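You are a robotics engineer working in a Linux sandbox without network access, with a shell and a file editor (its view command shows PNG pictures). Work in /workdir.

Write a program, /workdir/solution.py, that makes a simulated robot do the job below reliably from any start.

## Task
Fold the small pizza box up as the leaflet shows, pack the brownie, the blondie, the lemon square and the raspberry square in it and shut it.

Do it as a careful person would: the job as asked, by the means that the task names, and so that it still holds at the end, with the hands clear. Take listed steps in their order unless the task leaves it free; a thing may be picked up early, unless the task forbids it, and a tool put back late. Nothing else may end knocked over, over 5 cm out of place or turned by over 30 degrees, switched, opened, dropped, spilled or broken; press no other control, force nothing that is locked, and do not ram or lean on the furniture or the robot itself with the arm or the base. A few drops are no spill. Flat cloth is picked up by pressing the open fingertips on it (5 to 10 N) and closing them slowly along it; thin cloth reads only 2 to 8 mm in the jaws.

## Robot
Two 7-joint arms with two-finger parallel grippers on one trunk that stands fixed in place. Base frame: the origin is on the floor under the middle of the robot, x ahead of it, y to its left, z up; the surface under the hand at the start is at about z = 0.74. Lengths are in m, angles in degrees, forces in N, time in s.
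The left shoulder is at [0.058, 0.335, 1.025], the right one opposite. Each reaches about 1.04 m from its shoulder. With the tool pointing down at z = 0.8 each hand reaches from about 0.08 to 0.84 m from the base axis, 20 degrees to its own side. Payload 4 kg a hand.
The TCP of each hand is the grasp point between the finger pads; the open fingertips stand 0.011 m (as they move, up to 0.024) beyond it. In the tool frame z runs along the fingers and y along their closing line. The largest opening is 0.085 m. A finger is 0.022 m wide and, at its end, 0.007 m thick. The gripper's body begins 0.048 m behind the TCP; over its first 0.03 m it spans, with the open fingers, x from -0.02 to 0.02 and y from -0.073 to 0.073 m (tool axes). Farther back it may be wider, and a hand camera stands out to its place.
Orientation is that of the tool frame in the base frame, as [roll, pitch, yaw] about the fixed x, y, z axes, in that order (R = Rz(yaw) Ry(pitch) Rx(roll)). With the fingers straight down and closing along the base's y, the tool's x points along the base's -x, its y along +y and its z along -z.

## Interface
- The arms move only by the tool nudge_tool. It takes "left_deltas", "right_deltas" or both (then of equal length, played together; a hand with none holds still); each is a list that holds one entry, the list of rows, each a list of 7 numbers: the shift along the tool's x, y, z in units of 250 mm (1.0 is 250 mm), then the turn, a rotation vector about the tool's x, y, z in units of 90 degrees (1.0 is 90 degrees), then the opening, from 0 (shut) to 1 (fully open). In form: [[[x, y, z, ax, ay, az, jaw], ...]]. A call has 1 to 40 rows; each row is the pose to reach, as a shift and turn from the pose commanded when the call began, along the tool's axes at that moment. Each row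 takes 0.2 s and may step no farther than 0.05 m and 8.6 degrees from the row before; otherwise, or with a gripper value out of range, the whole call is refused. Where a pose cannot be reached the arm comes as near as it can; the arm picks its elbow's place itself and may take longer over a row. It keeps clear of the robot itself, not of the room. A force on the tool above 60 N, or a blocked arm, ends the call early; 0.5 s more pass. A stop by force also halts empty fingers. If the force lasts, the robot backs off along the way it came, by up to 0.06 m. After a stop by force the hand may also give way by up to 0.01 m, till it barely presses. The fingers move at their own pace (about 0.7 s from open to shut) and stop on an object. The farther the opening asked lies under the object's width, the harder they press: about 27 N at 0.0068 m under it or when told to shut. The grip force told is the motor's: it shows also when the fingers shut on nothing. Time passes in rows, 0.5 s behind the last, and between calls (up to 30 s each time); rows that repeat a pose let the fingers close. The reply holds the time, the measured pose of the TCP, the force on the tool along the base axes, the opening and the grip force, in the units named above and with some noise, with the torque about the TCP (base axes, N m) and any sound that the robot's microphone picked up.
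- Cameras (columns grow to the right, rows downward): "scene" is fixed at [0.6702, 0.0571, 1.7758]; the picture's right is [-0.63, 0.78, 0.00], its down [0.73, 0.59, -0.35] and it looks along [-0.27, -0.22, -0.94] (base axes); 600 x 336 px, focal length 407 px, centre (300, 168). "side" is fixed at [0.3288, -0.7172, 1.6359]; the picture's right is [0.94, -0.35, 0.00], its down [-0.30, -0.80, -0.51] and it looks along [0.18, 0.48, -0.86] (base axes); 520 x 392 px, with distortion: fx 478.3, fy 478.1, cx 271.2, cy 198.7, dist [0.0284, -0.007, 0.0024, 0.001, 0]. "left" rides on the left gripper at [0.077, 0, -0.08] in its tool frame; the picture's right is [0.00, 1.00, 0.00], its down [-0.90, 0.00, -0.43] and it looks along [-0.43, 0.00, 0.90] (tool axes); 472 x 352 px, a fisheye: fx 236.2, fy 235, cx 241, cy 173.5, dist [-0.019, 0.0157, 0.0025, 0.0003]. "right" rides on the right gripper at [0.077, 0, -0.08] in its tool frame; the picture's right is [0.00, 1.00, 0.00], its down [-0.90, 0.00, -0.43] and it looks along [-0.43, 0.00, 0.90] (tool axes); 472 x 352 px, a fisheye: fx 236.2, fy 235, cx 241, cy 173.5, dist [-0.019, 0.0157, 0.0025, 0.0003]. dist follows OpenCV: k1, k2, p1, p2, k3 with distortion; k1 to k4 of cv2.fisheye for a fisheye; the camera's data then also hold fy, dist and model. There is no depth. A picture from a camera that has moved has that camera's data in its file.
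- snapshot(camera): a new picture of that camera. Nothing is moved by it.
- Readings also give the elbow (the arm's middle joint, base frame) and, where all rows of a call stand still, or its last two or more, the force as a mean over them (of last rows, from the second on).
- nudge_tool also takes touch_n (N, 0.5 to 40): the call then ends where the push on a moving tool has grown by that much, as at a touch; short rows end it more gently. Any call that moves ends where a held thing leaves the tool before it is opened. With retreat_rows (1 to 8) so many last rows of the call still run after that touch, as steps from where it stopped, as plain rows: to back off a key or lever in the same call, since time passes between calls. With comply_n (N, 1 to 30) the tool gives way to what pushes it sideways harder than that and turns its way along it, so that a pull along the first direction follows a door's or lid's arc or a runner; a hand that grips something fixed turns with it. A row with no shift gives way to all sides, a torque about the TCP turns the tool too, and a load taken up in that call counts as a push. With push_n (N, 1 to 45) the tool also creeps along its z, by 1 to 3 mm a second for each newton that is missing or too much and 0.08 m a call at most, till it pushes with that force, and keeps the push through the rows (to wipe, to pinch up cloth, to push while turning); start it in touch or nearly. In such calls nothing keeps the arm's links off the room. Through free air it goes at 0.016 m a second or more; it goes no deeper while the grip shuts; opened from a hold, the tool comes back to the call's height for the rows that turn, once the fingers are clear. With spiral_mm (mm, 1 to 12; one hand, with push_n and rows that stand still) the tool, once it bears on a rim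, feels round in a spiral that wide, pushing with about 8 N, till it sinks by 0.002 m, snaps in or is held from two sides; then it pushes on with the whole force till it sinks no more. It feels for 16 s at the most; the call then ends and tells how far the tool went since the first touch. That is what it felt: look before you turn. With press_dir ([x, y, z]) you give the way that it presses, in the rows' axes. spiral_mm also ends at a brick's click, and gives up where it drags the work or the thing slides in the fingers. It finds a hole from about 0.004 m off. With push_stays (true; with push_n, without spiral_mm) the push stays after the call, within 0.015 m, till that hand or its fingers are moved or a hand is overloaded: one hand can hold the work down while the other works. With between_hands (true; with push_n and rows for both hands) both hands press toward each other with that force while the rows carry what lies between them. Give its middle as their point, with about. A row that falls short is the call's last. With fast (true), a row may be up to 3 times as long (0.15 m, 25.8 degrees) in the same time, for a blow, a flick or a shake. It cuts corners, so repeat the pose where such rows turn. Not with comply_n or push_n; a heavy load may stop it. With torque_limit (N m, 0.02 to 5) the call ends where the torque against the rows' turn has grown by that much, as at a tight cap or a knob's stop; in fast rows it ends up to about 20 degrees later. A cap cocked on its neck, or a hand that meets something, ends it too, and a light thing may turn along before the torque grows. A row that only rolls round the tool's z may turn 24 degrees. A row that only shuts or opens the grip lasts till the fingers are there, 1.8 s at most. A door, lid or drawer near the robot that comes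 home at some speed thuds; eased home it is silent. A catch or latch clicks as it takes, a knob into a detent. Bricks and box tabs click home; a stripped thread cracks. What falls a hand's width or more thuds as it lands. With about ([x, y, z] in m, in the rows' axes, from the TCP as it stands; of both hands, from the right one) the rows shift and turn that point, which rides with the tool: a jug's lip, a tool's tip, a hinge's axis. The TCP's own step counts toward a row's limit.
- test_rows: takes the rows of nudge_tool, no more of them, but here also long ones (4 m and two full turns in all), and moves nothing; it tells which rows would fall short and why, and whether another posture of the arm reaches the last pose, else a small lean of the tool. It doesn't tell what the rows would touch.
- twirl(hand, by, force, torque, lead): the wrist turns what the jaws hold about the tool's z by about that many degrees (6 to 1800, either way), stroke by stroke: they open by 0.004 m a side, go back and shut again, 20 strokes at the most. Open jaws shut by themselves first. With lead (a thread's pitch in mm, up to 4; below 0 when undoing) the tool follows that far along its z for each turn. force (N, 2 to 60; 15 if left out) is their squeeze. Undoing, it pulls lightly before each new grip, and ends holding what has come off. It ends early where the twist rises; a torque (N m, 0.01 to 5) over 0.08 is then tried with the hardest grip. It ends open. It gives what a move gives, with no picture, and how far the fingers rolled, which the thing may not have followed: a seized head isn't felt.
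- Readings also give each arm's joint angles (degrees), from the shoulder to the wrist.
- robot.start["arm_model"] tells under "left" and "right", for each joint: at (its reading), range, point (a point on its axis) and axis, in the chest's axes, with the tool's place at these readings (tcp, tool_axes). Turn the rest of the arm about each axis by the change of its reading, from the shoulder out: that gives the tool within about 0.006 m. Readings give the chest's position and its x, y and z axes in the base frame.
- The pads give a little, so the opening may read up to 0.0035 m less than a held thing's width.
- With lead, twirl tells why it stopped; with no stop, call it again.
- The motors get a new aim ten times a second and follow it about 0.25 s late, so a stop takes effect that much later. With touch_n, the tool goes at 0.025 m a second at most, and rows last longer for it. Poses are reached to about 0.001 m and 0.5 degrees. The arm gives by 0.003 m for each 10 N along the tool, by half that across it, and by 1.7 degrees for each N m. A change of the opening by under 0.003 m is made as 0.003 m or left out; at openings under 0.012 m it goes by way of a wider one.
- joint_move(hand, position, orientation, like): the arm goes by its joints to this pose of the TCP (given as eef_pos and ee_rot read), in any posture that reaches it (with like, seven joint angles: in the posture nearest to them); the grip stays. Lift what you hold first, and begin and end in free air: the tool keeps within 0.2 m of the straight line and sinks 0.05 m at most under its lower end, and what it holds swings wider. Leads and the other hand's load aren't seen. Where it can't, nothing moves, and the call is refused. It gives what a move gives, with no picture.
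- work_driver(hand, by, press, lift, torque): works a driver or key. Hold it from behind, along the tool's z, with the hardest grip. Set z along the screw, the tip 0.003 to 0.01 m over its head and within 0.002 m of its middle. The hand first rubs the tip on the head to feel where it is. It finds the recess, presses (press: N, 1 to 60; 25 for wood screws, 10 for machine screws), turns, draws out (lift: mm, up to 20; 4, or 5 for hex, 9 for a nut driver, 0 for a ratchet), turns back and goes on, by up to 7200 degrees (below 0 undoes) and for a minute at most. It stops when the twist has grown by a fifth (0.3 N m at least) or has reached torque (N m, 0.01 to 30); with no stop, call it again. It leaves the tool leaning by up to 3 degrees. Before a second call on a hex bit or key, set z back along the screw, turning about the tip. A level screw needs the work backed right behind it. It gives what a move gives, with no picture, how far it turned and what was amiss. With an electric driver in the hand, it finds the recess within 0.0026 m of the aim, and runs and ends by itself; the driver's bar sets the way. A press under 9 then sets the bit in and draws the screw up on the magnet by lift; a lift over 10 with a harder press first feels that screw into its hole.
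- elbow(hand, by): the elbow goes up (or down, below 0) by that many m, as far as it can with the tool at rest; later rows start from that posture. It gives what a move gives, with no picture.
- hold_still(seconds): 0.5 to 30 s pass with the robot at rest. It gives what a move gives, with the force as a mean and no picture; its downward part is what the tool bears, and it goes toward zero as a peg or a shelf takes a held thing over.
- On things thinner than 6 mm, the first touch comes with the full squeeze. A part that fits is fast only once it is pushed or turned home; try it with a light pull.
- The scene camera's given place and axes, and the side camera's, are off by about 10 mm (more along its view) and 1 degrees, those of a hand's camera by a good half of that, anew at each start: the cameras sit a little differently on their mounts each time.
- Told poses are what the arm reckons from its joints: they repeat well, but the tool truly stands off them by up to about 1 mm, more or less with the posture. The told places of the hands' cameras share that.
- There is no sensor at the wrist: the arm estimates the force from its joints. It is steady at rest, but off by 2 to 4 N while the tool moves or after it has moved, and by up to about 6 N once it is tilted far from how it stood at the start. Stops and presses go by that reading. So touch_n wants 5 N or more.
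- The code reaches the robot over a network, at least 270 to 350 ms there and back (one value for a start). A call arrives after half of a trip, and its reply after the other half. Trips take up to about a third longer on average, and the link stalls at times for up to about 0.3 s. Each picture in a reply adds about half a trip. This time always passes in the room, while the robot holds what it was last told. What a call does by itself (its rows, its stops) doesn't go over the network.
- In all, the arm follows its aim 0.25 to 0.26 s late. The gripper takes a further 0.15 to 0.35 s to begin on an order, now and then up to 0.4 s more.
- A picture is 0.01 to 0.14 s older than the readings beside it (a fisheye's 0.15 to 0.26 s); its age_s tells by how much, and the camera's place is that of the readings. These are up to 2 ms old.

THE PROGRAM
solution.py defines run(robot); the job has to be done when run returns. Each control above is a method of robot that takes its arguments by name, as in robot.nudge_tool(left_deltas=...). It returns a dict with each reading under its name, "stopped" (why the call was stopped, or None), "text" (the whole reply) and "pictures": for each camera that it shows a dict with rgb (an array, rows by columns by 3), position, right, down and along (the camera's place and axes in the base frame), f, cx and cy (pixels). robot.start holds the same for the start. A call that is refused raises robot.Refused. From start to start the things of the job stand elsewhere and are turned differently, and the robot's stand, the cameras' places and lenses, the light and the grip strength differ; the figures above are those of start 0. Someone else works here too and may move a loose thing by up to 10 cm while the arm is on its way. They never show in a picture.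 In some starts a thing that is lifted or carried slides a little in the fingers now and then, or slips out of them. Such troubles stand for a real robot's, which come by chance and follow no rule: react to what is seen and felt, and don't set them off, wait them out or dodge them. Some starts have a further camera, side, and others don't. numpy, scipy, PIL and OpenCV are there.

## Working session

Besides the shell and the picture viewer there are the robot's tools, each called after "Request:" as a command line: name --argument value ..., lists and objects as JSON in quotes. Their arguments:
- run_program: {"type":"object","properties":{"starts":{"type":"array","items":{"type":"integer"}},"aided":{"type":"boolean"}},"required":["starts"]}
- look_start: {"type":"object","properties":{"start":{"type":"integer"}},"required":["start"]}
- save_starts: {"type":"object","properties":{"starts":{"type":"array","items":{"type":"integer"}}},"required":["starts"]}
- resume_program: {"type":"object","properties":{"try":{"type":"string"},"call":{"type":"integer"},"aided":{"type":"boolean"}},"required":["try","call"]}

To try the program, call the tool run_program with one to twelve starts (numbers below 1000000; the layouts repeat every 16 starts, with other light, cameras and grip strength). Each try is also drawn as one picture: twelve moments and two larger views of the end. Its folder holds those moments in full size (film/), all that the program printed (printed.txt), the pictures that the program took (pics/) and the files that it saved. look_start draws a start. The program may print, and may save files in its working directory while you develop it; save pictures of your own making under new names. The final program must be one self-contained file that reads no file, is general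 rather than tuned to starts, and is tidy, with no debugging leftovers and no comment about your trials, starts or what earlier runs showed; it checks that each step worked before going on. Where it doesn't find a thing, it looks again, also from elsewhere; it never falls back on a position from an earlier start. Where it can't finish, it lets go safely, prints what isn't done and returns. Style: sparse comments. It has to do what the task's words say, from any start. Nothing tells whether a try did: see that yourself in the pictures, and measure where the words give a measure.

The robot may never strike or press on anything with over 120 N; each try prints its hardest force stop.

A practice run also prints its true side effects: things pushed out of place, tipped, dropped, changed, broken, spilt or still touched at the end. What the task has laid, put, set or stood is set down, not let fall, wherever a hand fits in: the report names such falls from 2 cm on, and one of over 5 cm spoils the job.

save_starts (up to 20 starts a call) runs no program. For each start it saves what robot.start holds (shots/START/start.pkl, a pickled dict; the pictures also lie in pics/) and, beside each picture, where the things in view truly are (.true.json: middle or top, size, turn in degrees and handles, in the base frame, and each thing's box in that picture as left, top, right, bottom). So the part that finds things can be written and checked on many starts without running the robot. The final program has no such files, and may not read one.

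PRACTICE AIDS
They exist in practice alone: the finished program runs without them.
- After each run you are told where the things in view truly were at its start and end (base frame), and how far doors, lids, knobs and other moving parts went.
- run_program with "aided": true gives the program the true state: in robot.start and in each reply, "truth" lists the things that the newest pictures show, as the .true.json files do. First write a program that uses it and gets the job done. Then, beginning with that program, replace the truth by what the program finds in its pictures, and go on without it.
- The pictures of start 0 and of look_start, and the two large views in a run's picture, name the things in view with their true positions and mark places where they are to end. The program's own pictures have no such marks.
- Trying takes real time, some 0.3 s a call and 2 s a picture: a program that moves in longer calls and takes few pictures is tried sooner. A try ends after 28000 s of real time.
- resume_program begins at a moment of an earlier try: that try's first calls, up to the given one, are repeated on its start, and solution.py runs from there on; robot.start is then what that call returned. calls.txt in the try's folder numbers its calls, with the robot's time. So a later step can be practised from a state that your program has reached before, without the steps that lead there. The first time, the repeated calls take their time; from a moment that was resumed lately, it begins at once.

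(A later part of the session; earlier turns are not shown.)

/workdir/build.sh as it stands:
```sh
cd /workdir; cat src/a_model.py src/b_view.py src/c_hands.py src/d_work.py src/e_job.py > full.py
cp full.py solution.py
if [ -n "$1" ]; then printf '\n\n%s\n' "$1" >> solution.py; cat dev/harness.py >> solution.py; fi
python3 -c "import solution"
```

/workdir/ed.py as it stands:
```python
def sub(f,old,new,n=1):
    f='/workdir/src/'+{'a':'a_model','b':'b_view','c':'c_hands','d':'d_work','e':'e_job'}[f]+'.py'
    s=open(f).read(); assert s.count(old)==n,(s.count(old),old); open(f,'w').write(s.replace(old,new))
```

```bash
cd /workdir && PYTHONPATH=. python3 -c "
from ed import sub
sub('e','SHUT = 84 ','SHUT = 82 ')" && sh build.sh && cp solution.py pure_067.py && tail -3 solution.py && python3 -m pyflakes solution.py
```

```text
    with suppress(Setback):
        job.withdraw()
    print('Not done: ' + ', '.join(name for name, _ in steps) if steps else 'The box is folded, packed and shut.')
python3.13: No module named pyflakes
```

Request:
run_program --starts '[208,209,210,212,213,214,215,218,219,221,222,223]'

```text
start 208: the program ran to its end; ended at 896 s after 354 calls; force stops 0; side effects: none; picture: runs/067_start208/film.png
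truly, at the start (base frame, m): small pizza box middle [0.404, -0.208, 0.741], turned -162.0 degrees; brownie middle [0.428, 0.1, 0.762], turned 12.0 degrees; small pizza box inside top [0.404, -0.209, 0.743], turned -162.0 degrees; blondie middle [0.513, 0.114, 0.762], turned 5.0 degrees; lemon square middle [0.412, 0.199, 0.762], turned 7.0 degrees; raspberry square middle [0.497, 0.213, 0.762], turned 14.0 degrees; cooling board middle [0.463, 0.156, 0.745], turned 9.0 degrees; small pizza box left side middle [0.51, -0.172, 0.741], turned to 0.0 degrees (shut 90.0, open 0.0); small pizza box left back ear middle [0.547, -0.283, 0.741], turned to 0.0 degrees (shut 90.0, open 0.0); small pizza box back wall middle [0.441, -0.319, 0.741], turned to -0.0 degrees (shut 90.0, open 0.0); pizza box leaflet middle [0.76, -0.247, 0.873], turned -80.0 degrees; small pizza box left front ear middle [0.473, -0.061, 0.741], turned to -0.0 degrees (shut 90.0, open 0.0); small pizza box front wall middle [0.367, -0.096, 0.741], turned to -0.0 degrees (shut 90.0, open 0.0); small pizza box wall top middle [0.358, -0.069, 0.741], turned to -0.0 degrees (shut 90.0, open 0.0); small pizza box left lid wing middle [0.574, -0.396, 0.741], turned to 0.0 degrees (shut 90.0, open 0.0); small pizza box right side middle [0.297, -0.243, 0.741], turned to 0.0 degrees (shut 90.0, open 0.0)
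truly, at the end (base frame, m): small pizza box middle [0.442, -0.192, 0.741], turned 179.0 degrees; brownie middle [0.408, -0.16, 0.755], turned -1.0 degrees; small pizza box inside top [0.442, -0.194, 0.743], turned 179.0 degrees; blondie middle [0.478, -0.163, 0.755], turned -91.0 degrees; lemon square middle [0.477, -0.228, 0.755], turned -91.0 degrees; raspberry square middle [0.408, -0.225, 0.755], turned -1.0 degrees; small pizza box wall top middle [0.443, -0.104, 0.793], turned to 89.4 degrees (shut 90.0, open 0.0); small pizza box lid middle [0.442, -0.199, 0.789], turned to 94.4 degrees (shut 90.0, open 0.0); small pizza box inner wall middle [0.443, -0.107, 0.767], turned to 89.8 degrees (shut 90.0, open 0.0); small pizza box front wall middle [0.443, -0.1, 0.767], turned to 89.5 degrees (shut 90.0, open 0.0); small pizza box lid flap middle [0.443, -0.112, 0.765], turned to 85.4 degrees (shut 90.0, open 0.0); small pizza box left front ear middle [0.5, -0.104, 0.766], turned to 89.6 degrees (shut 90.0, open 0.0); small pizza box right front ear middle [0.387, -0.103, 0.766], turned to 89.6 degrees (shut 90.0, open 0.0); small pizza box left lid wing middle [0.52, -0.197, 0.77], turned to 101.7 degrees (shut 90.0, open 0.0); small pizza box right lid wing middle [0.364, -0.196, 0.77], turned to 102.2 degrees (shut 90.0, open 0.0); small pizza box left side middle [0.528, -0.193, 0.767], turned to 91.3 degrees (shut 90.0, open 0.0)
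truly, parts that move: small pizza box left side turns from 90 (shut) to 0 (open) degrees: 0 at the start, 0 to 158.7 on the way, 91.3 at the end; small pizza box left back ear turns from 90 (shut) to 0 (open) degrees: 0 at the start, -71.6 to 149.4 on the way, 89.5 at the end; small pizza box back wall turns from 90 (shut) to 0 (open) degrees: -0 at the start, -0.3 to 90.5 on the way, 87.7 at the end; small pizza box left front ear turns from 90 (shut) to 0 (open) degrees: -0 at the start, -71.6 to 149.9 on the way, 89.6 at the end; small pizza box front wall turns from 90 (shut) to 0 (open) degrees: -0 at the start, -0 to 90.6 on the way, 89.5 at the end; small pizza box wall top turns from 90 (shut) to 0 (open) degrees: -0 at the start, -0 to 91.1 on the way, 89.4 at the end; small pizza box left lid wing turns from 90 (shut) to 0 (open) degrees: 0 at the start, 0 to 170.4 on the way, 101.7 at the end; small pizza box right side turns from 90 (shut) to 0 (open) degrees: 0 at the start, 0 to 159.1 on the way, 91.3 at the end
The box is folded, packed and shut.

start 209: the program ran to its end; ended at 895 s after 353 calls; force stops 0; side effects: none; picture: runs/067_start209/film.png
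truly, at the start (base frame, m): small pizza box middle [0.498, -0.172, 0.741], turned -157.0 degrees; brownie middle [0.535, 0.147, 0.762], turned 1.0 degrees; small pizza box inside top [0.499, -0.174, 0.743], turned -157.0 degrees; blondie middle [0.621, 0.144, 0.762], turned -6.0 degrees; lemon square middle [0.538, 0.247, 0.762], turned -4.0 degrees; raspberry square middle [0.624, 0.244, 0.762], turned 3.0 degrees; cooling board middle [0.579, 0.195, 0.745], turned -2.0 degrees; small pizza box front wall middle [0.453, -0.064, 0.741], turned to -0.0 degrees (shut 90.0, open 0.0); small pizza box wall top middle [0.442, -0.038, 0.741], turned to -0.0 degrees (shut 90.0, open 0.0); small pizza box right front ear middle [0.35, -0.107, 0.741], turned to -0.0 degrees (shut 90.0, open 0.0); small pizza box inner wall middle [0.431, -0.011, 0.741], turned to 0.0 degrees (shut 90.0, open 0.0); small pizza box right side middle [0.395, -0.216, 0.741], turned to 0.0 degrees (shut 90.0, open 0.0); small pizza box left front ear middle [0.556, -0.021, 0.741], turned to -0.0 degrees (shut 90.0, open 0.0); small pizza box left side middle [0.602, -0.129, 0.741], turned to 0.0 degrees (shut 90.0, open 0.0); small pizza box back wall middle [0.544, -0.281, 0.741], turned to -0.0 degrees (shut 90.0, open 0.0); small pizza box right back ear middle [0.44, -0.323, 0.741], turned to 0.0 degrees (shut 90.0, open 0.0)
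truly, at the end (base frame, m): small pizza box middle [0.483, -0.14, 0.741], turned -179.0 degrees; brownie middle [0.449, -0.175, 0.755], turned 2.0 degrees; small pizza box inside top [0.483, -0.142, 0.743], turned -179.0 degrees; blondie middle [0.518, -0.173, 0.755], turned -89.0 degrees; lemon square middle [0.517, -0.108, 0.755], turned -89.0 degrees; raspberry square middle [0.447, -0.109, 0.755], turned 1.0 degrees; small pizza box wall top middle [0.482, -0.052, 0.793], turned to 90.4 degrees (shut 90.0, open 0.0); small pizza box lid middle [0.484, -0.147, 0.789], turned to 94.4 degrees (shut 90.0, open 0.0); small pizza box inner wall middle [0.482, -0.055, 0.767], turned to 88.8 degrees (shut 90.0, open 0.0); small pizza box front wall middle [0.482, -0.048, 0.767], turned to 89.5 degrees (shut 90.0, open 0.0); small pizza box lid flap middle [0.482, -0.06, 0.765], turned to 85.3 degrees (shut 90.0, open 0.0); small pizza box left front ear middle [0.538, -0.051, 0.766], turned to 89.6 degrees (shut 90.0, open 0.0); small pizza box right front ear middle [0.425, -0.053, 0.766], turned to 89.6 degrees (shut 90.0, open 0.0); small pizza box left lid wing middle [0.561, -0.143, 0.77], turned to 101.7 degrees (shut 90.0, open 0.0); small pizza box right lid wing middle [0.406, -0.146, 0.77], turned to 101.9 degrees (shut 90.0, open 0.0); small pizza box left side middle [0.569, -0.139, 0.767], turned to 91.4 degrees (shut 90.0, open 0.0)
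truly, parts that move: small pizza box front wall turns from 90 (shut) to 0 (open) degrees: -0 at the start, -0 to 90.7 on the way, 89.5 at the end; small pizza box wall top turns from 90 (shut) to 0 (open) degrees: -0 at the start, -0 to 92.1 on the way, 90.4 at the end; small pizza box right front ear turns from 90 (shut) to 0 (open) degrees: -0 at the start, -73.6 to 150 on the way, 89.6 at the end; small pizza box inner wall turns from 90 (shut) to 0 (open) degrees: 0 at the start, 0 to 137.7 on the way, 88.8 at the end; small pizza box right side turns from 90 (shut) to 0 (open) degrees: 0 at the start, 0 to 159.3 on the way, 91.2 at the end; small pizza box left front ear turns from 90 (shut) to 0 (open) degrees: -0 at the start, -70.6 to 150.2 on the way, 89.6 at the end; small pizza box left side turns from 90 (shut) to 0 (open) degrees: 0 at the start, 0 to 158.4 on the way, 91.4 at the end; small pizza box back wall turns from 90 (shut) to 0 (open) degrees: -0 at the start, -0.2 to 90.5 on the way, 87.7 at the end
The box is folded, packed and shut.

start 210: the program ran to its end; ended at 916 s after 364 calls; force stops 0; side effects: none; picture: runs/067_start210/film.png
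truly, at the start (base frame, m): small pizza box middle [0.411, -0.265, 0.741], turned 166.0 degrees; brownie middle [0.405, 0.259, 0.762], turned -119.0 degrees; small pizza box inside top [0.41, -0.267, 0.743], turned 166.0 degrees; blondie middle [0.36, 0.186, 0.762], turned -126.0 degrees; lemon square middle [0.49, 0.206, 0.762], turned -124.0 degrees; raspberry square middle [0.445, 0.133, 0.762], turned -117.0 degrees; cooling board middle [0.425, 0.196, 0.745], turned -122.0 degrees; small pizza box front wall middle [0.44, -0.151, 0.741], turned to -0.0 degrees (shut 90.0, open 0.0); small pizza box wall top middle [0.447, -0.123, 0.741], turned to -0.0 degrees (shut 90.0, open 0.0); small pizza box inner wall middle [0.453, -0.096, 0.741], turned to 0.0 degrees (shut 90.0, open 0.0); small pizza box right front ear middle [0.331, -0.124, 0.741], turned to -0.0 degrees (shut 90.0, open 0.0); small pizza box left front ear middle [0.548, -0.178, 0.741], turned to -0.0 degrees (shut 90.0, open 0.0); pizza box leaflet middle [0.69, -0.175, 0.873], turned -108.0 degrees; small pizza box right side middle [0.302, -0.237, 0.741], turned to 0.0 degrees (shut 90.0, open 0.0); small pizza box left side middle [0.52, -0.292, 0.741], turned to 0.0 degrees (shut 90.0, open 0.0); small pizza box back wall middle [0.382, -0.379, 0.741], turned to -0.0 degrees (shut 90.0, open 0.0)
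truly, at the end (base frame, m): small pizza box middle [0.373, -0.202, 0.741], turned 177.0 degrees; brownie middle [0.407, -0.236, 0.755], turned -93.0 degrees; small pizza box inside top [0.372, -0.203, 0.743], turned 177.0 degrees; blondie middle [0.342, -0.169, 0.755], turned -93.0 degrees; lemon square middle [0.412, -0.173, 0.755], turned -93.0 degrees; raspberry square middle [0.338, -0.233, 0.755], turned -93.0 degrees; small pizza box wall top middle [0.377, -0.113, 0.793], turned to 90.1 degrees (shut 90.0, open 0.0); small pizza box lid middle [0.372, -0.209, 0.789], turned to 94.5 degrees (shut 90.0, open 0.0); small pizza box inner wall middle [0.377, -0.117, 0.767], turned to 89.1 degrees (shut 90.0, open 0.0); small pizza box front wall middle [0.378, -0.11, 0.767], turned to 89.5 degrees (shut 90.0, open 0.0); small pizza box lid flap middle [0.377, -0.122, 0.765], turned to 85.3 degrees (shut 90.0, open 0.0); small pizza box left front ear middle [0.434, -0.117, 0.766], turned to 89.6 degrees (shut 90.0, open 0.0); small pizza box right front ear middle [0.321, -0.11, 0.766], turned to 89.6 degrees (shut 90.0, open 0.0); small pizza box left lid wing middle [0.45, -0.21, 0.77], turned to 101.7 degrees (shut 90.0, open 0.0); small pizza box right lid wing middle [0.294, -0.202, 0.769], turned to 101.3 degrees (shut 90.0, open 0.0); small pizza box left side middle [0.458, -0.206, 0.767], turned to 91.4 degrees (shut 90.0, open 0.0)
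truly, parts that move: small pizza box front wall turns from 90 (shut) to 0 (open) degrees: -0 at the start, -0 to 90.6 on the way, 89.5 at the end; small pizza box wall top turns from 90 (shut) to 0 (open) degrees: -0 at the start, -0 to 91.8 on the way, 90.1 at the end; small pizza box inner wall turns from 90 (shut) to 0 (open) degrees: 0 at the start, 0 to 139.4 on the way, 89.1 at the end; small pizza box right front ear turns from 90 (shut) to 0 (open) degrees: -0 at the start, -73.8 to 148.3 on the way, 89.6 at the end; small pizza box left front ear turns from 90 (shut) to 0 (open) degrees: -0 at the start, -73.7 to 150.1 on the way, 89.6 at the end; small pizza box right side turns from 90 (shut) to 0 (open) degrees: 0 at the start, 0 to 159.4 on the way, 91.3 at the end; small pizza box left side turns from 90 (shut) to 0 (open) degrees: 0 at the start, 0 to 159.4 on the way, 91.4 at the end; small pizza box back wall turns from 90 (shut) to 0 (open) degrees: -0 at the start, -0.4 to 90.5 on the way, 87.7 at the end
The box is folded, packed and shut.

start 212: the program ran to its end; ended at 938 s after 363 calls; force stops 0; side effects: none; picture: runs/067_start212/film.png
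truly, at the start (base frame, m): small pizza box middle [0.513, -0.196, 0.741], turned 158.0 degrees; brownie middle [0.443, 0.219, 0.762], turned -160.0 degrees; small pizza box inside top [0.513, -0.198, 0.743], turned 158.0 degrees; blondie middle [0.361, 0.194, 0.762], turned -167.0 degrees; lemon square middle [0.473, 0.124, 0.762], turned -165.0 degrees; raspberry square middle [0.391, 0.098, 0.762], turned -158.0 degrees; small pizza box front wall middle [0.557, -0.087, 0.741], turned to -0.0 degrees (shut 90.0, open 0.0); small pizza box wall top middle [0.568, -0.061, 0.741], turned to -0.0 degrees (shut 90.0, open 0.0); small pizza box right side middle [0.409, -0.154, 0.741], turned to 0.0 degrees (shut 90.0, open 0.0); small pizza box left side middle [0.617, -0.238, 0.741], turned to 0.0 degrees (shut 90.0, open 0.0); small pizza box right front ear middle [0.454, -0.045, 0.741], turned to -0.0 degrees (shut 90.0, open 0.0); small pizza box inner wall middle [0.579, -0.034, 0.741], turned to 0.0 degrees (shut 90.0, open 0.0); small pizza box left front ear middle [0.661, -0.129, 0.741], turned to -0.0 degrees (shut 90.0, open 0.0); small pizza box back wall middle [0.469, -0.305, 0.741], turned to -0.0 degrees (shut 90.0, open 0.0); small pizza box right back ear middle [0.366, -0.262, 0.741], turned to 0.0 degrees (shut 90.0, open 0.0); small pizza box left back ear middle [0.573, -0.346, 0.741], turned to 0.0 degrees (shut 90.0, open 0.0)
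truly, at the end (base frame, m): small pizza box middle [0.451, -0.18, 0.741], turned 176.0 degrees; brownie middle [0.416, -0.211, 0.755], turned 175.0 degrees; small pizza box inside top [0.451, -0.181, 0.743], turned 176.0 degrees; blondie middle [0.485, -0.215, 0.755], turned 85.0 degrees; lemon square middle [0.491, -0.151, 0.755], turned 85.0 degrees; raspberry square middle [0.423, -0.145, 0.755], turned 177.0 degrees; small pizza box wall top middle [0.458, -0.091, 0.793], turned to 89.1 degrees (shut 90.0, open 0.0); small pizza box lid middle [0.451, -0.187, 0.789], turned to 94.3 degrees (shut 90.0, open 0.0); small pizza box inner wall middle [0.458, -0.095, 0.767], turned to 90.1 degrees (shut 90.0, open 0.0); small pizza box front wall middle [0.458, -0.088, 0.767], turned to 89.5 degrees (shut 90.0, open 0.0); small pizza box lid flap middle [0.457, -0.1, 0.765], turned to 85.4 degrees (shut 90.0, open 0.0); small pizza box left front ear middle [0.515, -0.096, 0.766], turned to 89.6 degrees (shut 90.0, open 0.0); small pizza box right front ear middle [0.402, -0.087, 0.766], turned to 89.6 degrees (shut 90.0, open 0.0); small pizza box left lid wing middle [0.529, -0.19, 0.77], turned to 100.5 degrees (shut 90.0, open 0.0); small pizza box right lid wing middle [0.373, -0.178, 0.77], turned to 101.6 degrees (shut 90.0, open 0.0); small pizza box left side middle [0.537, -0.186, 0.767], turned to 91.2 degrees (shut 90.0, open 0.0)
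truly, parts that move: small pizza box front wall turns from 90 (shut) to 0 (open) degrees: -0 at the start, -0 to 90.6 on the way, 89.5 at the end; small pizza box wall top turns from 90 (shut) to 0 (open) degrees: -0 at the start, -0 to 90.9 on the way, 89.1 at the end; small pizza box right side turns from 90 (shut) to 0 (open) degrees: 0 at the start, 0 to 159.4 on the way, 91.4 at the end; small pizza box left side turns from 90 (shut) to 0 (open) degrees: 0 at the start, 0 to 158.1 on the way, 91.2 at the end; small pizza box right front ear turns from 90 (shut) to 0 (open) degrees: -0 at the start, -73.7 to 149.9 on the way, 89.6 at the end; small pizza box inner wall turns from 90 (shut) to 0 (open) degrees: 0 at the start, 0 to 139.3 on the way, 90.1 at the end; small pizza box left front ear turns from 90 (shut) to 0 (open) degrees: -0 at the start, -69.6 to 150.7 on the way, 89.6 at the end; small pizza box back wall turns from 90 (shut) to 0 (open) degrees: -0 at the start, -0.1 to 90.5 on the way, 87.7 at the end
The box is folded, packed and shut.

start 213: the program ran to its end; ended at 951 s after 366 calls; force stops 0; side effects: none; picture: runs/067_start213/film.png
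truly, at the start (base frame, m): small pizza box middle [0.379, -0.205, 0.741], turned 161.0 degrees; brownie middle [0.579, 0.106, 0.762], turned 108.0 degrees; small pizza box inside top [0.378, -0.206, 0.743], turned 161.0 degrees; blondie middle [0.556, 0.188, 0.762], turned 101.0 degrees; lemon square middle [0.482, 0.079, 0.762], turned 103.0 degrees; raspberry square middle [0.46, 0.162, 0.762], turned 110.0 degrees; small pizza box left back ear middle [0.446, -0.352, 0.741], turned to 0.0 degrees (shut 90.0, open 0.0); small pizza box left side middle [0.485, -0.242, 0.741], turned to 0.0 degrees (shut 90.0, open 0.0); pizza box leaflet middle [0.713, -0.238, 0.873], turned -89.0 degrees; small pizza box left lid wing middle [0.398, -0.458, 0.741], turned to 0.0 degrees (shut 90.0, open 0.0); cooling board middle [0.519, 0.134, 0.745], turned 105.0 degrees; small pizza box back wall middle [0.34, -0.316, 0.741], turned to -0.0 degrees (shut 90.0, open 0.0); small pizza box left front ear middle [0.523, -0.131, 0.741], turned to -0.0 degrees (shut 90.0, open 0.0); small pizza box lid middle [0.303, -0.421, 0.741], turned to 0.0 degrees (shut 90.0, open 0.0); small pizza box front wall middle [0.417, -0.094, 0.741], turned to -0.0 degrees (shut 90.0, open 0.0); small pizza box right back ear middle [0.234, -0.278, 0.741], turned to 0.0 degrees (shut 90.0, open 0.0)
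truly, at the end (base frame, m): small pizza box middle [0.433, -0.2, 0.741], turned 173.0 degrees; brownie middle [0.397, -0.231, 0.755], turned 83.0 degrees; small pizza box inside top [0.433, -0.201, 0.743], turned 173.0 degrees; blondie middle [0.465, -0.238, 0.755], turned 83.0 degrees; lemon square middle [0.407, -0.165, 0.755], turned 84.0 degrees; raspberry square middle [0.476, -0.173, 0.755], turned 84.0 degrees; small pizza box wall top middle [0.444, -0.112, 0.793], turned to 90.2 degrees (shut 90.0, open 0.0); small pizza box lid middle [0.433, -0.207, 0.789], turned to 94.5 degrees (shut 90.0, open 0.0); small pizza box inner wall middle [0.444, -0.116, 0.767], turned to 89.0 degrees (shut 90.0, open 0.0); small pizza box front wall middle [0.445, -0.109, 0.767], turned to 89.5 degrees (shut 90.0, open 0.0); small pizza box lid flap middle [0.443, -0.12, 0.765], turned to 85.3 degrees (shut 90.0, open 0.0); small pizza box right front ear middle [0.388, -0.105, 0.766], turned to 89.6 degrees (shut 90.0, open 0.0); small pizza box left front ear middle [0.501, -0.119, 0.766], turned to 89.6 degrees (shut 90.0, open 0.0); small pizza box right lid wing middle [0.355, -0.194, 0.769], turned to 101.4 degrees (shut 90.0, open 0.0); small pizza box left lid wing middle [0.51, -0.214, 0.769], turned to 101.3 degrees (shut 90.0, open 0.0); small pizza box right side middle [0.348, -0.189, 0.767], turned to 91.4 degrees (shut 90.0, open 0.0)
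truly, parts that move: small pizza box left back ear turns from 90 (shut) to 0 (open) degrees: 0 at the start, -70.6 to 150.9 on the way, 89.5 at the end; small pizza box left side turns from 90 (shut) to 0 (open) degrees: 0 at the start, 0 to 158.4 on the way, 91.4 at the end; small pizza box left lid wing turns from 90 (shut) to 0 (open) degrees: 0 at the start, 0 to 169.9 on the way, 101.3 at the end; small pizza box back wall turns from 90 (shut) to 0 (open) degrees: -0 at the start, -0.2 to 90.5 on the way, 87.7 at the end; small pizza box left front ear turns from 90 (shut) to 0 (open) degrees: -0 at the start, -70.7 to 150.1 on the way, 89.6 at the end; small pizza box lid turns from 90 (shut) to 0 (open) degrees: 0 at the start, -2.2 to 94.5 on the way, 94.5 at the end; small pizza box front wall turns from 90 (shut) to 0 (open) degrees: -0 at the start, -0 to 90.6 on the way, 89.5 at the end; small pizza box right back ear turns from 90 (shut) to 0 (open) degrees: 0 at the start, -74.3 to 148 on the way, 89.5 at the end
The box is folded, packed and shut.

start 214: the program ran to its end; ended at 914 s after 359 calls; force stops 0; side effects: none; picture: runs/067_start214/film.png
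truly, at the start (base frame, m): small pizza box middle [0.524, -0.15, 0.741], turned 171.0 degrees; brownie middle [0.453, 0.239, 0.762], turned -107.0 degrees; small pizza box inside top [0.524, -0.151, 0.743], turned 171.0 degrees; blondie middle [0.423, 0.159, 0.762], turned -114.0 degrees; lemon square middle [0.547, 0.205, 0.762], turned -112.0 degrees; raspberry square middle [0.517, 0.124, 0.762], turned -105.0 degrees; small pizza box back wall middle [0.506, -0.266, 0.741], turned to -0.0 degrees (shut 90.0, open 0.0); small pizza box right side middle [0.413, -0.133, 0.741], turned to 0.0 degrees (shut 90.0, open 0.0); small pizza box left side middle [0.635, -0.166, 0.741], turned to 0.0 degrees (shut 90.0, open 0.0); small pizza box front wall middle [0.541, -0.034, 0.741], turned to -0.0 degrees (shut 90.0, open 0.0); small pizza box right back ear middle [0.396, -0.249, 0.741], turned to 0.0 degrees (shut 90.0, open 0.0); small pizza box left back ear middle [0.617, -0.282, 0.741], turned to 0.0 degrees (shut 90.0, open 0.0); small pizza box wall top middle [0.545, -0.005, 0.741], turned to -0.0 degrees (shut 90.0, open 0.0); small pizza box right front ear middle [0.43, -0.017, 0.741], turned to -0.0 degrees (shut 90.0, open 0.0); small pizza box left front ear middle [0.652, -0.05, 0.741], turned to -0.0 degrees (shut 90.0, open 0.0); cooling board middle [0.485, 0.182, 0.745], turned -110.0 degrees
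truly, at the end (base frame, m): small pizza box middle [0.457, -0.17, 0.741], turned 179.0 degrees; brownie middle [0.425, -0.202, 0.755], turned -91.0 degrees; small pizza box inside top [0.457, -0.172, 0.743], turned 179.0 degrees; blondie middle [0.427, -0.137, 0.755], turned -92.0 degrees; raspberry square middle [0.494, -0.203, 0.755], turned -92.0 degrees; small pizza box wall top middle [0.459, -0.081, 0.793], turned to 90.4 degrees (shut 90.0, open 0.0); small pizza box lid middle [0.456, -0.177, 0.789], turned to 94.5 degrees (shut 90.0, open 0.0); small pizza box inner wall middle [0.459, -0.085, 0.767], turned to 88.8 degrees (shut 90.0, open 0.0); small pizza box front wall middle [0.459, -0.078, 0.767], turned to 89.5 degrees (shut 90.0, open 0.0); small pizza box lid flap middle [0.459, -0.09, 0.765], turned to 85.3 degrees (shut 90.0, open 0.0); small pizza box right front ear middle [0.402, -0.08, 0.766], turned to 89.6 degrees (shut 90.0, open 0.0); small pizza box left front ear middle [0.515, -0.083, 0.766], turned to 89.6 degrees (shut 90.0, open 0.0); small pizza box right lid wing middle [0.379, -0.172, 0.769], turned to 101.6 degrees (shut 90.0, open 0.0); small pizza box left lid wing middle [0.534, -0.176, 0.77], turned to 102.0 degrees (shut 90.0, open 0.0); small pizza box right side middle [0.371, -0.168, 0.767], turned to 91.5 degrees (shut 90.0, open 0.0); small pizza box left side middle [0.542, -0.172, 0.767], turned to 91.4 degrees (shut 90.0, open 0.0)
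truly, parts that move: small pizza box back wall turns from 90 (shut) to 0 (open) degrees: -0 at the start, -0.3 to 90.5 on the way, 87.7 at the end; small pizza box right side turns from 90 (shut) to 0 (open) degrees: 0 at the start, 0 to 159.5 on the way, 91.5 at the end; small pizza box left side turns from 90 (shut) to 0 (open) degrees: 0 at the start, 0 to 158.7 on the way, 91.4 at the end; small pizza box front wall turns from 90 (shut) to 0 (open) degrees: -0 at the start, -0 to 90.6 on the way, 89.5 at the end; small pizza box right back ear turns from 90 (shut) to 0 (open) degrees: 0 at the start, -74 to 150.2 on the way, 89.5 at the end; small pizza box left back ear turns from 90 (shut) to 0 (open) degrees: 0 at the start, -71.4 to 152.9 on the way, 89.5 at the end; small pizza box wall top turns from 90 (shut) to 0 (open) degrees: -0 at the start, -0 to 92.3 on the way, 90.4 at the end; small pizza box right front ear turns from 90 (shut) to 0 (open) degrees: -0 at the start, -74.1 to 148.4 on the way, 89.6 at the end
The box is folded, packed and shut.

start 215: the program ran to its end; ended at 904 s after 354 calls; force stops 0; side effects: none; picture: runs/067_start215/film.png
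truly, at the start (base frame, m): small pizza box middle [0.441, -0.032, 0.741], turned 179.0 degrees; brownie middle [0.495, 0.243, 0.762], turned 73.0 degrees; small pizza box inside top [0.441, -0.033, 0.743], turned 179.0 degrees; blondie middle [0.524, 0.324, 0.762], turned 66.0 degrees; lemon square middle [0.401, 0.276, 0.762], turned 68.0 degrees; raspberry square middle [0.429, 0.357, 0.762], turned 75.0 degrees; cooling board middle [0.462, 0.3, 0.745], turned 70.0 degrees; small pizza box right side middle [0.328, -0.031, 0.741], turned to 0.0 degrees (shut 90.0, open 0.0); small pizza box right back ear middle [0.327, -0.147, 0.741], turned to 0.0 degrees (shut 90.0, open 0.0); small pizza box right front ear middle [0.33, 0.087, 0.741], turned to -0.0 degrees (shut 90.0, open 0.0); small pizza box back wall middle [0.439, -0.149, 0.741], turned to -0.0 degrees (shut 90.0, open 0.0); small pizza box front wall middle [0.442, 0.086, 0.741], turned to -0.0 degrees (shut 90.0, open 0.0); boiled egg middle [0.356, 0.648, 0.771], turned -90.0 degrees; small pizza box wall top middle [0.442, 0.115, 0.741], turned to -0.0 degrees (shut 90.0, open 0.0); small pizza box left side middle [0.553, -0.033, 0.741], turned to 0.0 degrees (shut 90.0, open 0.0); egg ring middle [0.356, 0.648, 0.746], turned -90.0 degrees
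truly, at the end (base frame, m): small pizza box middle [0.452, -0.161, 0.741], turned 177.0 degrees; brownie middle [0.416, -0.192, 0.755], turned 87.0 degrees; small pizza box inside top [0.452, -0.162, 0.743], turned 177.0 degrees; blondie middle [0.418, -0.126, 0.755], turned 87.0 degrees; lemon square middle [0.488, -0.131, 0.755], turned 87.0 degrees; raspberry square middle [0.484, -0.195, 0.755], turned 87.0 degrees; small pizza box wall top middle [0.456, -0.072, 0.793], turned to 90.1 degrees (shut 90.0, open 0.0); small pizza box lid middle [0.451, -0.168, 0.79], turned to 94.0 degrees (shut 90.0, open 0.0); small pizza box inner wall middle [0.456, -0.076, 0.767], turned to 89.1 degrees (shut 90.0, open 0.0); small pizza box lid flap middle [0.456, -0.08, 0.766], turned to 85.8 degrees (shut 90.0, open 0.0); small pizza box front wall middle [0.457, -0.069, 0.767], turned to 89.5 degrees (shut 90.0, open 0.0); small pizza box right front ear middle [0.4, -0.069, 0.766], turned to 89.6 degrees (shut 90.0, open 0.0); small pizza box left front ear middle [0.513, -0.075, 0.766], turned to 89.6 degrees (shut 90.0, open 0.0); small pizza box right lid wing middle [0.374, -0.161, 0.77], turned to 102.0 degrees (shut 90.0, open 0.0); small pizza box left lid wing middle [0.529, -0.169, 0.77], turned to 101.8 degrees (shut 90.0, open 0.0); small pizza box right side middle [0.366, -0.156, 0.767], turned to 91.4 degrees (shut 90.0, open 0.0)
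truly, parts that move: small pizza box right side turns from 90 (shut) to 0 (open) degrees: 0 at the start, 0 to 159 on the way, 91.4 at the end; small pizza box right back ear turns from 90 (shut) to 0 (open) degrees: 0 at the start, -72.4 to 149.3 on the way, 89.5 at the end; small pizza box right front ear turns from 90 (shut) to 0 (open) degrees: -0 at the start, -72.5 to 151 on the way, 89.6 at the end; small pizza box back wall turns from 90 (shut) to 0 (open) degrees: -0 at the start, -0.2 to 90.5 on the way, 87.7 at the end; small pizza box front wall turns from 90 (shut) to 0 (open) degrees: -0 at the start, -0 to 90.6 on the way, 89.5 at the end; small pizza box wall top turns from 90 (shut) to 0 (open) degrees: -0 at the start, -0 to 91.9 on the way, 90.1 at the end; small pizza box left side turns from 90 (shut) to 0 (open) degrees: 0 at the start, 0 to 159.1 on the way, 91.4 at the end; small pizza box lid turns from 90 (shut) to 0 (open) degrees: 0 at the start, -2.3 to 94 on the way, 94 at the end
The box is folded, packed and shut.

start 218: the program ran to its end; ended at 881 s after 345 calls; force stops 0; side effects: none; picture: runs/067_start218/film.png
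truly, at the start (base frame, m): small pizza box middle [0.549, -0.142, 0.741], turned -167.0 degrees; brownie middle [0.616, 0.126, 0.762], turned 15.0 degrees; small pizza box inside top [0.549, -0.144, 0.743], turned -167.0 degrees; blondie middle [0.7, 0.144, 0.762], turned 8.0 degrees; lemon square middle [0.594, 0.223, 0.762], turned 10.0 degrees; raspberry square middle [0.678, 0.242, 0.762], turned 17.0 degrees; cooling board middle [0.647, 0.184, 0.745], turned 12.0 degrees; small pizza box right side middle [0.44, -0.167, 0.741], turned to 0.0 degrees (shut 90.0, open 0.0); small pizza box back wall middle [0.575, -0.257, 0.741], turned to -0.0 degrees (shut 90.0, open 0.0); boiled egg middle [0.406, 0.548, 0.771], turned -90.0 degrees; small pizza box right back ear middle [0.466, -0.281, 0.741], turned to 0.0 degrees (shut 90.0, open 0.0); egg ring middle [0.406, 0.548, 0.746], turned -90.0 degrees; small pizza box front wall middle [0.523, -0.028, 0.741], turned to -0.0 degrees (shut 90.0, open 0.0); small pizza box left side middle [0.658, -0.117, 0.741], turned to 0.0 degrees (shut 90.0, open 0.0); small pizza box right front ear middle [0.414, -0.053, 0.741], turned to -0.0 degrees (shut 90.0, open 0.0); small pizza box left back ear middle [0.684, -0.231, 0.741], turned to 0.0 degrees (shut 90.0, open 0.0)
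truly, at the end (base frame, m): small pizza box middle [0.494, -0.124, 0.741], turned 178.0 degrees; brownie middle [0.458, -0.156, 0.755], turned -2.0 degrees; small pizza box inside top [0.494, -0.126, 0.743], turned 178.0 degrees; blondie middle [0.529, -0.158, 0.755], turned -92.0 degrees; lemon square middle [0.531, -0.094, 0.755], turned -92.0 degrees; raspberry square middle [0.46, -0.09, 0.755], turned -1.0 degrees; small pizza box wall top middle [0.496, -0.036, 0.793], turned to 89.9 degrees (shut 90.0, open 0.0); small pizza box lid middle [0.494, -0.131, 0.789], turned to 94.3 degrees (shut 90.0, open 0.0); small pizza box inner wall middle [0.496, -0.04, 0.767], turned to 89.3 degrees (shut 90.0, open 0.0); small pizza box front wall middle [0.496, -0.033, 0.767], turned to 89.5 degrees (shut 90.0, open 0.0); small pizza box lid flap middle [0.496, -0.044, 0.765], turned to 85.5 degrees (shut 90.0, open 0.0); small pizza box left front ear middle [0.553, -0.038, 0.766], turned to 89.6 degrees (shut 90.0, open 0.0); small pizza box right front ear middle [0.44, -0.034, 0.766], turned to 89.6 degrees (shut 90.0, open 0.0); small pizza box left lid wing middle [0.572, -0.131, 0.77], turned to 101.5 degrees (shut 90.0, open 0.0); small pizza box right lid wing middle [0.416, -0.127, 0.77], turned to 102.3 degrees (shut 90.0, open 0.0); small pizza box left side middle [0.58, -0.127, 0.767], turned to 91.4 degrees (shut 90.0, open 0.0)
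truly, parts that move: small pizza box right side turns from 90 (shut) to 0 (open) degrees: 0 at the start, 0 to 159.7 on the way, 91.5 at the end; small pizza box back wall turns from 90 (shut) to 0 (open) degrees: -0 at the start, -0.3 to 90.5 on the way, 87.7 at the end; small pizza box right back ear turns from 90 (shut) to 0 (open) degrees: 0 at the start, -74.7 to 149.4 on the way, 89.5 at the end; small pizza box front wall turns from 90 (shut) to 0 (open) degrees: -0 at the start, -0 to 90.6 on the way, 89.5 at the end; small pizza box left side turns from 90 (shut) to 0 (open) degrees: 0 at the start, 0 to 155.6 on the way, 91.4 at the end; small pizza box right front ear turns from 90 (shut) to 0 (open) degrees: -0 at the start, -74.7 to 146.6 on the way, 89.6 at the end; small pizza box left back ear turns from 90 (shut) to 0 (open) degrees: 0 at the start, -60.8 to 149.2 on the way, 89.5 at the end; small pizza box right lid wing turns from 90 (shut) to 0 (open) degrees: 0 at the start, 0 to 171.5 on the way, 102.3 at the end
The box is folded, packed and shut.

start 219: the program ran to its end; ended at 906 s after 351 calls; force stops 0; side effects: none; picture: runs/067_start219/film.png
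truly, at the start (base frame, m): small pizza box middle [0.456, -0.215, 0.741], turned -179.0 degrees; brownie middle [0.629, 0.149, 0.762], turned 116.0 degrees; small pizza box inside top [0.456, -0.217, 0.743], turned -179.0 degrees; blondie middle [0.595, 0.229, 0.762], turned 109.0 degrees; lemon square middle [0.537, 0.11, 0.762], turned 111.0 degrees; raspberry square middle [0.503, 0.189, 0.762], turned 118.0 degrees; cooling board middle [0.566, 0.169, 0.745], turned 113.0 degrees; small pizza box front wall middle [0.454, -0.098, 0.741], turned to -0.0 degrees (shut 90.0, open 0.0); small pizza box wall top middle [0.453, -0.069, 0.741], turned to -0.0 degrees (shut 90.0, open 0.0); small pizza box inner wall middle [0.453, -0.041, 0.741], turned to 0.0 degrees (shut 90.0, open 0.0); small pizza box right front ear middle [0.342, -0.099, 0.741], turned to -0.0 degrees (shut 90.0, open 0.0); small pizza box right side middle [0.343, -0.217, 0.741], turned to 0.0 degrees (shut 90.0, open 0.0); small pizza box left front ear middle [0.566, -0.096, 0.741], turned to -0.0 degrees (shut 90.0, open 0.0); small pizza box left side middle [0.568, -0.213, 0.741], turned to 0.0 degrees (shut 90.0, open 0.0); small pizza box back wall middle [0.457, -0.332, 0.741], turned to -0.0 degrees (shut 90.0, open 0.0); pizza box leaflet middle [0.717, -0.262, 0.873], turned -99.0 degrees
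truly, at the end (base frame, m): small pizza box middle [0.421, -0.167, 0.741], turned 177.0 degrees; small pizza box inside top [0.421, -0.168, 0.743], turned 177.0 degrees; blondie middle [0.386, -0.199, 0.755], turned 88.0 degrees; raspberry square middle [0.388, -0.132, 0.755], turned 88.0 degrees; small pizza box wall top middle [0.425, -0.078, 0.793], turned to 87.8 degrees (shut 90.0, open 0.0); small pizza box lid middle [0.42, -0.174, 0.789], turned to 94.5 degrees (shut 90.0, open 0.0); small pizza box inner wall middle [0.425, -0.082, 0.768], turned to 91.4 degrees (shut 90.0, open 0.0); small pizza box front wall middle [0.425, -0.075, 0.767], turned to 89.5 degrees (shut 90.0, open 0.0); small pizza box lid flap middle [0.424, -0.087, 0.765], turned to 85.3 degrees (shut 90.0, open 0.0); small pizza box left front ear middle [0.481, -0.081, 0.766], turned to 89.6 degrees (shut 90.0, open 0.0); small pizza box right front ear middle [0.368, -0.076, 0.766], turned to 89.6 degrees (shut 90.0, open 0.0); small pizza box left lid wing middle [0.499, -0.175, 0.769], turned to 101.3 degrees (shut 90.0, open 0.0); small pizza box right lid wing middle [0.343, -0.168, 0.77], turned to 102.4 degrees (shut 90.0, open 0.0); small pizza box left side middle [0.507, -0.171, 0.767], turned to 91.3 degrees (shut 90.0, open 0.0); small pizza box right side middle [0.335, -0.163, 0.767], turned to 91.4 degrees (shut 90.0, open 0.0); small pizza box back wall middle [0.416, -0.259, 0.767], turned to 87.7 degrees (shut 90.0, open 0.0)
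truly, parts that move: small pizza box front wall turns from 90 (shut) to 0 (open) degrees: -0 at the start, -0 to 90.6 on the way, 89.5 at the end; small pizza box wall top turns from 90 (shut) to 0 (open) degrees: -0 at the start, -0 to 89.8 on the way, 87.8 at the end; small pizza box inner wall turns from 90 (shut) to 0 (open) degrees: 0 at the start, 0 to 139 on the way, 91.4 at the end; small pizza box right front ear turns from 90 (shut) to 0 (open) degrees: -0 at the start, -75.1 to 148.6 on the way, 89.6 at the end; small pizza box right side turns from 90 (shut) to 0 (open) degrees: 0 at the start, 0 to 159.8 on the way, 91.4 at the end; small pizza box left front ear turns from 90 (shut) to 0 (open) degrees: -0 at the start, -70.1 to 150.6 on the way, 89.6 at the end; small pizza box left side turns from 90 (shut) to 0 (open) degrees: 0 at the start, 0 to 158.3 on the way, 91.3 at the end; small pizza box back wall turns from 90 (shut) to 0 (open) degrees: -0 at the start, -0.4 to 90.5 on the way, 87.7 at the end
The box is folded, packed and shut.

start 221: the program ran to its end; ended at 942 s after 372 calls; force stops 0; side effects: none; picture: runs/067_start221/film.png
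truly, at the start (base frame, m): small pizza box middle [0.499, -0.22, 0.741], turned -147.0 degrees; brownie middle [0.573, 0.24, 0.762], turned 101.0 degrees; small pizza box inside top [0.5, -0.221, 0.743], turned -147.0 degrees; blondie middle [0.562, 0.325, 0.762], turned 94.0 degrees; lemon square middle [0.474, 0.226, 0.762], turned 96.0 degrees; raspberry square middle [0.463, 0.311, 0.762], turned 103.0 degrees; small pizza box left side middle [0.593, -0.158, 0.741], turned to 0.0 degrees (shut 90.0, open 0.0); cooling board middle [0.518, 0.275, 0.745], turned 98.0 degrees; small pizza box left front ear middle [0.529, -0.06, 0.741], turned to -0.0 degrees (shut 90.0, open 0.0); small pizza box front wall middle [0.435, -0.121, 0.741], turned to -0.0 degrees (shut 90.0, open 0.0); small pizza box wall top middle [0.419, -0.097, 0.741], turned to -0.0 degrees (shut 90.0, open 0.0); small pizza box inner wall middle [0.403, -0.073, 0.741], turned to 0.0 degrees (shut 90.0, open 0.0); small pizza box left back ear middle [0.656, -0.256, 0.741], turned to 0.0 degrees (shut 90.0, open 0.0); small pizza box back wall middle [0.563, -0.318, 0.741], turned to -0.0 degrees (shut 90.0, open 0.0); small pizza box right side middle [0.405, -0.281, 0.741], turned to 0.0 degrees (shut 90.0, open 0.0); small pizza box right front ear middle [0.341, -0.182, 0.741], turned to -0.0 degrees (shut 90.0, open 0.0)
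truly, at the end (base frame, m): small pizza box middle [0.505, -0.12, 0.741], turned -177.0 degrees; brownie middle [0.541, -0.087, 0.755], turned 93.0 degrees; small pizza box inside top [0.506, -0.122, 0.743], turned -177.0 degrees; blondie middle [0.543, -0.153, 0.755], turned 93.0 degrees; lemon square middle [0.474, -0.155, 0.755], turned 93.0 degrees; raspberry square middle [0.472, -0.089, 0.755], turned 93.0 degrees; small pizza box wall top middle [0.501, -0.032, 0.793], turned to 89.6 degrees (shut 90.0, open 0.0); small pizza box lid middle [0.506, -0.127, 0.789], turned to 94.5 degrees (shut 90.0, open 0.0); small pizza box inner wall middle [0.502, -0.035, 0.767], turned to 89.6 degrees (shut 90.0, open 0.0); small pizza box front wall middle [0.501, -0.028, 0.767], turned to 89.5 degrees (shut 90.0, open 0.0); small pizza box lid flap middle [0.502, -0.04, 0.765], turned to 85.3 degrees (shut 90.0, open 0.0); small pizza box back wall middle [0.51, -0.213, 0.767], turned to 87.7 degrees (shut 90.0, open 0.0); small pizza box left front ear middle [0.558, -0.029, 0.766], turned to 89.6 degrees (shut 90.0, open 0.0); small pizza box left back ear middle [0.567, -0.206, 0.766], turned to 89.5 degrees (shut 90.0, open 0.0); small pizza box right back ear middle [0.452, -0.211, 0.766], turned to 89.5 degrees (shut 90.0, open 0.0); small pizza box right lid wing middle [0.428, -0.128, 0.77], turned to 101.9 degrees (shut 90.0, open 0.0)
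truly, parts that move: small pizza box left side turns from 90 (shut) to 0 (open) degrees: 0 at the start, 0 to 157.8 on the way, 91 at the end; small pizza box left front ear turns from 90 (shut) to 0 (open) degrees: -0 at the start, -68.5 to 151.2 on the way, 89.6 at the end; small pizza box front wall turns from 90 (shut) to 0 (open) degrees: -0 at the start, -0 to 90.6 on the way, 89.5 at the end; small pizza box wall top turns from 90 (shut) to 0 (open) degrees: -0 at the start, -0 to 91.4 on the way, 89.6 at the end; small pizza box inner wall turns from 90 (shut) to 0 (open) degrees: 0 at the start, 0 to 135.8 on the way, 89.6 at the end; small pizza box left back ear turns from 90 (shut) to 0 (open) degrees: 0 at the start, -68.4 to 150.7 on the way, 89.5 at the end; small pizza box back wall turns from 90 (shut) to 0 (open) degrees: -0 at the start, -0.1 to 90.5 on the way, 87.7 at the end; small pizza box right side turns from 90 (shut) to 0 (open) degrees: 0 at the start, 0 to 159.6 on the way, 91.5 at the end
The box is folded, packed and shut.

start 222: the program ran to its end; ended at 924 s after 366 calls; force stops 0; side effects: none; picture: runs/067_start222/film.png
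truly, at the start (base frame, m): small pizza box middle [0.483, -0.115, 0.741], turned 135.0 degrees; brownie middle [0.442, 0.277, 0.762], turned -127.0 degrees; small pizza box inside top [0.481, -0.117, 0.743], turned 135.0 degrees; blondie middle [0.387, 0.211, 0.762], turned -134.0 degrees; lemon square middle [0.519, 0.213, 0.762], turned -132.0 degrees; raspberry square middle [0.464, 0.147, 0.762], turned -125.0 degrees; cooling board middle [0.453, 0.212, 0.745], turned -130.0 degrees; small pizza box back wall middle [0.4, -0.198, 0.741], turned to -0.0 degrees (shut 90.0, open 0.0); small pizza box right side middle [0.403, -0.036, 0.741], turned to 0.0 degrees (shut 90.0, open 0.0); small pizza box right back ear middle [0.321, -0.119, 0.741], turned to 0.0 degrees (shut 90.0, open 0.0); small pizza box left side middle [0.562, -0.195, 0.741], turned to -0.0 degrees (shut 90.0, open 0.0); small pizza box left back ear middle [0.479, -0.277, 0.741], turned to 0.0 degrees (shut 90.0, open 0.0); small pizza box front wall middle [0.566, -0.032, 0.741], turned to -0.0 degrees (shut 90.0, open 0.0); small pizza box lid middle [0.32, -0.277, 0.741], turned to 0.0 degrees (shut 90.0, open 0.0); small pizza box right front ear middle [0.486, 0.047, 0.741], turned to -0.0 degrees (shut 90.0, open 0.0); small pizza box wall top middle [0.586, -0.012, 0.741], turned to -0.0 degrees (shut 90.0, open 0.0)
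truly, at the end (base frame, m): small pizza box middle [0.446, -0.305, 0.741], turned -175.0 degrees; brownie middle [0.414, -0.319, 0.755], turned -130.0 degrees; small pizza box inside top [0.447, -0.306, 0.743], turned -175.0 degrees; blondie middle [0.372, 0.181, 0.762], turned -173.0 degrees; lemon square middle [0.519, 0.213, 0.762], turned -132.0 degrees; raspberry square middle [0.485, -0.332, 0.755], turned -85.0 degrees; small pizza box right side middle [0.361, -0.312, 0.767], turned to 91.4 degrees (shut 90.0, open 0.0); small pizza box right back ear middle [0.397, -0.399, 0.766], turned to 87.3 degrees (shut 90.0, open 0.0); small pizza box wall top middle [0.439, -0.217, 0.793], turned to 88.6 degrees (shut 90.0, open 0.0); small pizza box inner wall middle [0.439, -0.22, 0.768], turned to 90.5 degrees (shut 90.0, open 0.0); small pizza box right front ear middle [0.383, -0.221, 0.766], turned to 89.6 degrees (shut 90.0, open 0.0); small pizza box front wall middle [0.439, -0.213, 0.767], turned to 89.5 degrees (shut 90.0, open 0.0); small pizza box back wall middle [0.456, -0.419, 0.753], turned to 26.6 degrees (shut 90.0, open 0.0); small pizza box left back ear middle [0.511, -0.388, 0.766], turned to 88.5 degrees (shut 90.0, open 0.0); small pizza box left side middle [0.532, -0.297, 0.767], turned to 91.4 degrees (shut 90.0, open 0.0); small pizza box right lid wing middle [0.387, -0.522, 0.819], turned to 102.9 degrees (shut 90.0, open 0.0)
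truly, parts that move: small pizza box back wall turns from 90 (shut) to 0 (open) degrees: -0 at the start, -0.3 to 90.5 on the way, 26.6 at the end; small pizza box right side turns from 90 (shut) to 0 (open) degrees: 0 at the start, 0 to 160 on the way, 91.4 at the end; small pizza box right back ear turns from 90 (shut) to 0 (open) degrees: 0 at the start, -75.7 to 147.4 on the way, 87.3 at the end; small pizza box left side turns from 90 (shut) to 0 (open) degrees: -0 at the start, -0 to 158.2 on the way, 91.4 at the end; small pizza box left back ear turns from 90 (shut) to 0 (open) degrees: 0 at the start, -69.8 to 150.9 on the way, 88.5 at the end; small pizza box front wall turns from 90 (shut) to 0 (open) degrees: -0 at the start, -0 to 90.7 on the way, 89.5 at the end; small pizza box lid turns from 90 (shut) to 0 (open) degrees: 0 at the start, -2.1 to 0.1 on the way, -2.1 at the end; small pizza box right front ear turns from 90 (shut) to 0 (open) degrees: -0 at the start, -75.7 to 147.8 on the way, 89.6 at the end
cake 2: the box is not where it was
cake 2: the cake is not in its place
cake 2: the arm was stopped
cake 2: the cake is not in its place
Not done: cake 2, cake 3, cake 4, shut the lid

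start 223: the program ran to its end; ended at 916 s after 368 calls; force stops 0; side effects: none; picture: runs/067_start223/film.png
truly, at the start (base frame, m): small pizza box middle [0.385, -0.078, 0.741], turned -149.0 degrees; brownie middle [0.371, 0.358, 0.762], turned -105.0 degrees; small pizza box inside top [0.386, -0.08, 0.743], turned -149.0 degrees; blondie middle [0.345, 0.276, 0.762], turned -112.0 degrees; lemon square middle [0.466, 0.327, 0.762], turned -110.0 degrees; raspberry square middle [0.44, 0.245, 0.762], turned -103.0 degrees; small pizza box front wall middle [0.324, 0.022, 0.741], turned to -0.0 degrees (shut 90.0, open 0.0); small pizza box wall top middle [0.309, 0.046, 0.741], turned to -0.0 degrees (shut 90.0, open 0.0); small pizza box left front ear middle [0.419, 0.08, 0.741], turned to -0.0 degrees (shut 90.0, open 0.0); small pizza box left side middle [0.481, -0.02, 0.741], turned to 0.0 degrees (shut 90.0, open 0.0); small pizza box inner wall middle [0.294, 0.071, 0.741], turned to 0.0 degrees (shut 90.0, open 0.0); small pizza box right front ear middle [0.228, -0.036, 0.741], turned to -0.0 degrees (shut 90.0, open 0.0); small pizza box right side middle [0.289, -0.137, 0.741], turned to 0.0 degrees (shut 90.0, open 0.0); cooling board middle [0.405, 0.301, 0.745], turned -108.0 degrees; small pizza box back wall middle [0.446, -0.179, 0.741], turned to -0.0 degrees (shut 90.0, open 0.0); small pizza box left back ear middle [0.541, -0.12, 0.741], turned to 0.0 degrees (shut 90.0, open 0.0)
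truly, at the end (base frame, m): small pizza box middle [0.444, -0.15, 0.741], turned 178.0 degrees; brownie middle [0.408, -0.182, 0.755], turned -91.0 degrees; small pizza box inside top [0.444, -0.152, 0.743], turned 178.0 degrees; blondie middle [0.411, -0.117, 0.755], turned -92.0 degrees; lemon square middle [0.481, -0.119, 0.755], turned 179.0 degrees; raspberry square middle [0.478, -0.183, 0.755], turned -91.0 degrees; small pizza box wall top middle [0.446, -0.062, 0.792], turned to 90.9 degrees (shut 90.0, open 0.0); small pizza box lid middle [0.443, -0.157, 0.789], turned to 94.5 degrees (shut 90.0, open 0.0); small pizza box inner wall middle [0.446, -0.065, 0.767], turned to 88.3 degrees (shut 90.0, open 0.0); small pizza box front wall middle [0.446, -0.058, 0.767], turned to 89.5 degrees (shut 90.0, open 0.0); small pizza box lid flap middle [0.446, -0.07, 0.765], turned to 85.3 degrees (shut 90.0, open 0.0); small pizza box left front ear middle [0.503, -0.063, 0.767], turned to 89.6 degrees (shut 90.0, open 0.0); small pizza box right front ear middle [0.389, -0.06, 0.766], turned to 89.6 degrees (shut 90.0, open 0.0); small pizza box right lid wing middle [0.366, -0.152, 0.77], turned to 102.0 degrees (shut 90.0, open 0.0); small pizza box left lid wing middle [0.522, -0.157, 0.769], turned to 100.9 degrees (shut 90.0, open 0.0); small pizza box right side middle [0.358, -0.148, 0.767], turned to 91.4 degrees (shut 90.0, open 0.0)
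truly, parts that move: small pizza box front wall turns from 90 (shut) to 0 (open) degrees: -0 at the start, -0 to 90.6 on the way, 89.5 at the end; small pizza box wall top turns from 90 (shut) to 0 (open) degrees: -0 at the start, -0 to 92.8 on the way, 90.9 at the end; small pizza box left front ear turns from 90 (shut) to 0 (open) degrees: -0 at the start, -70.7 to 149.3 on the way, 89.6 at the end; small pizza box left side turns from 90 (shut) to 0 (open) degrees: 0 at the start, 0 to 158.4 on the way, 90.8 at the end; small pizza box inner wall turns from 90 (shut) to 0 (open) degrees: 0 at the start, 0 to 139.3 on the way, 88.3 at the end; small pizza box right front ear turns from 90 (shut) to 0 (open) degrees: -0 at the start, -74.1 to 149.1 on the way, 89.6 at the end; small pizza box right side turns from 90 (shut) to 0 (open) degrees: 0 at the start, 0 to 159.5 on the way, 91.4 at the end; small pizza box back wall turns from 90 (shut) to 0 (open) degrees: -0 at the start, -0.7 to 90.5 on the way, 87.7 at the end
The box is folded, packed and shut.
```

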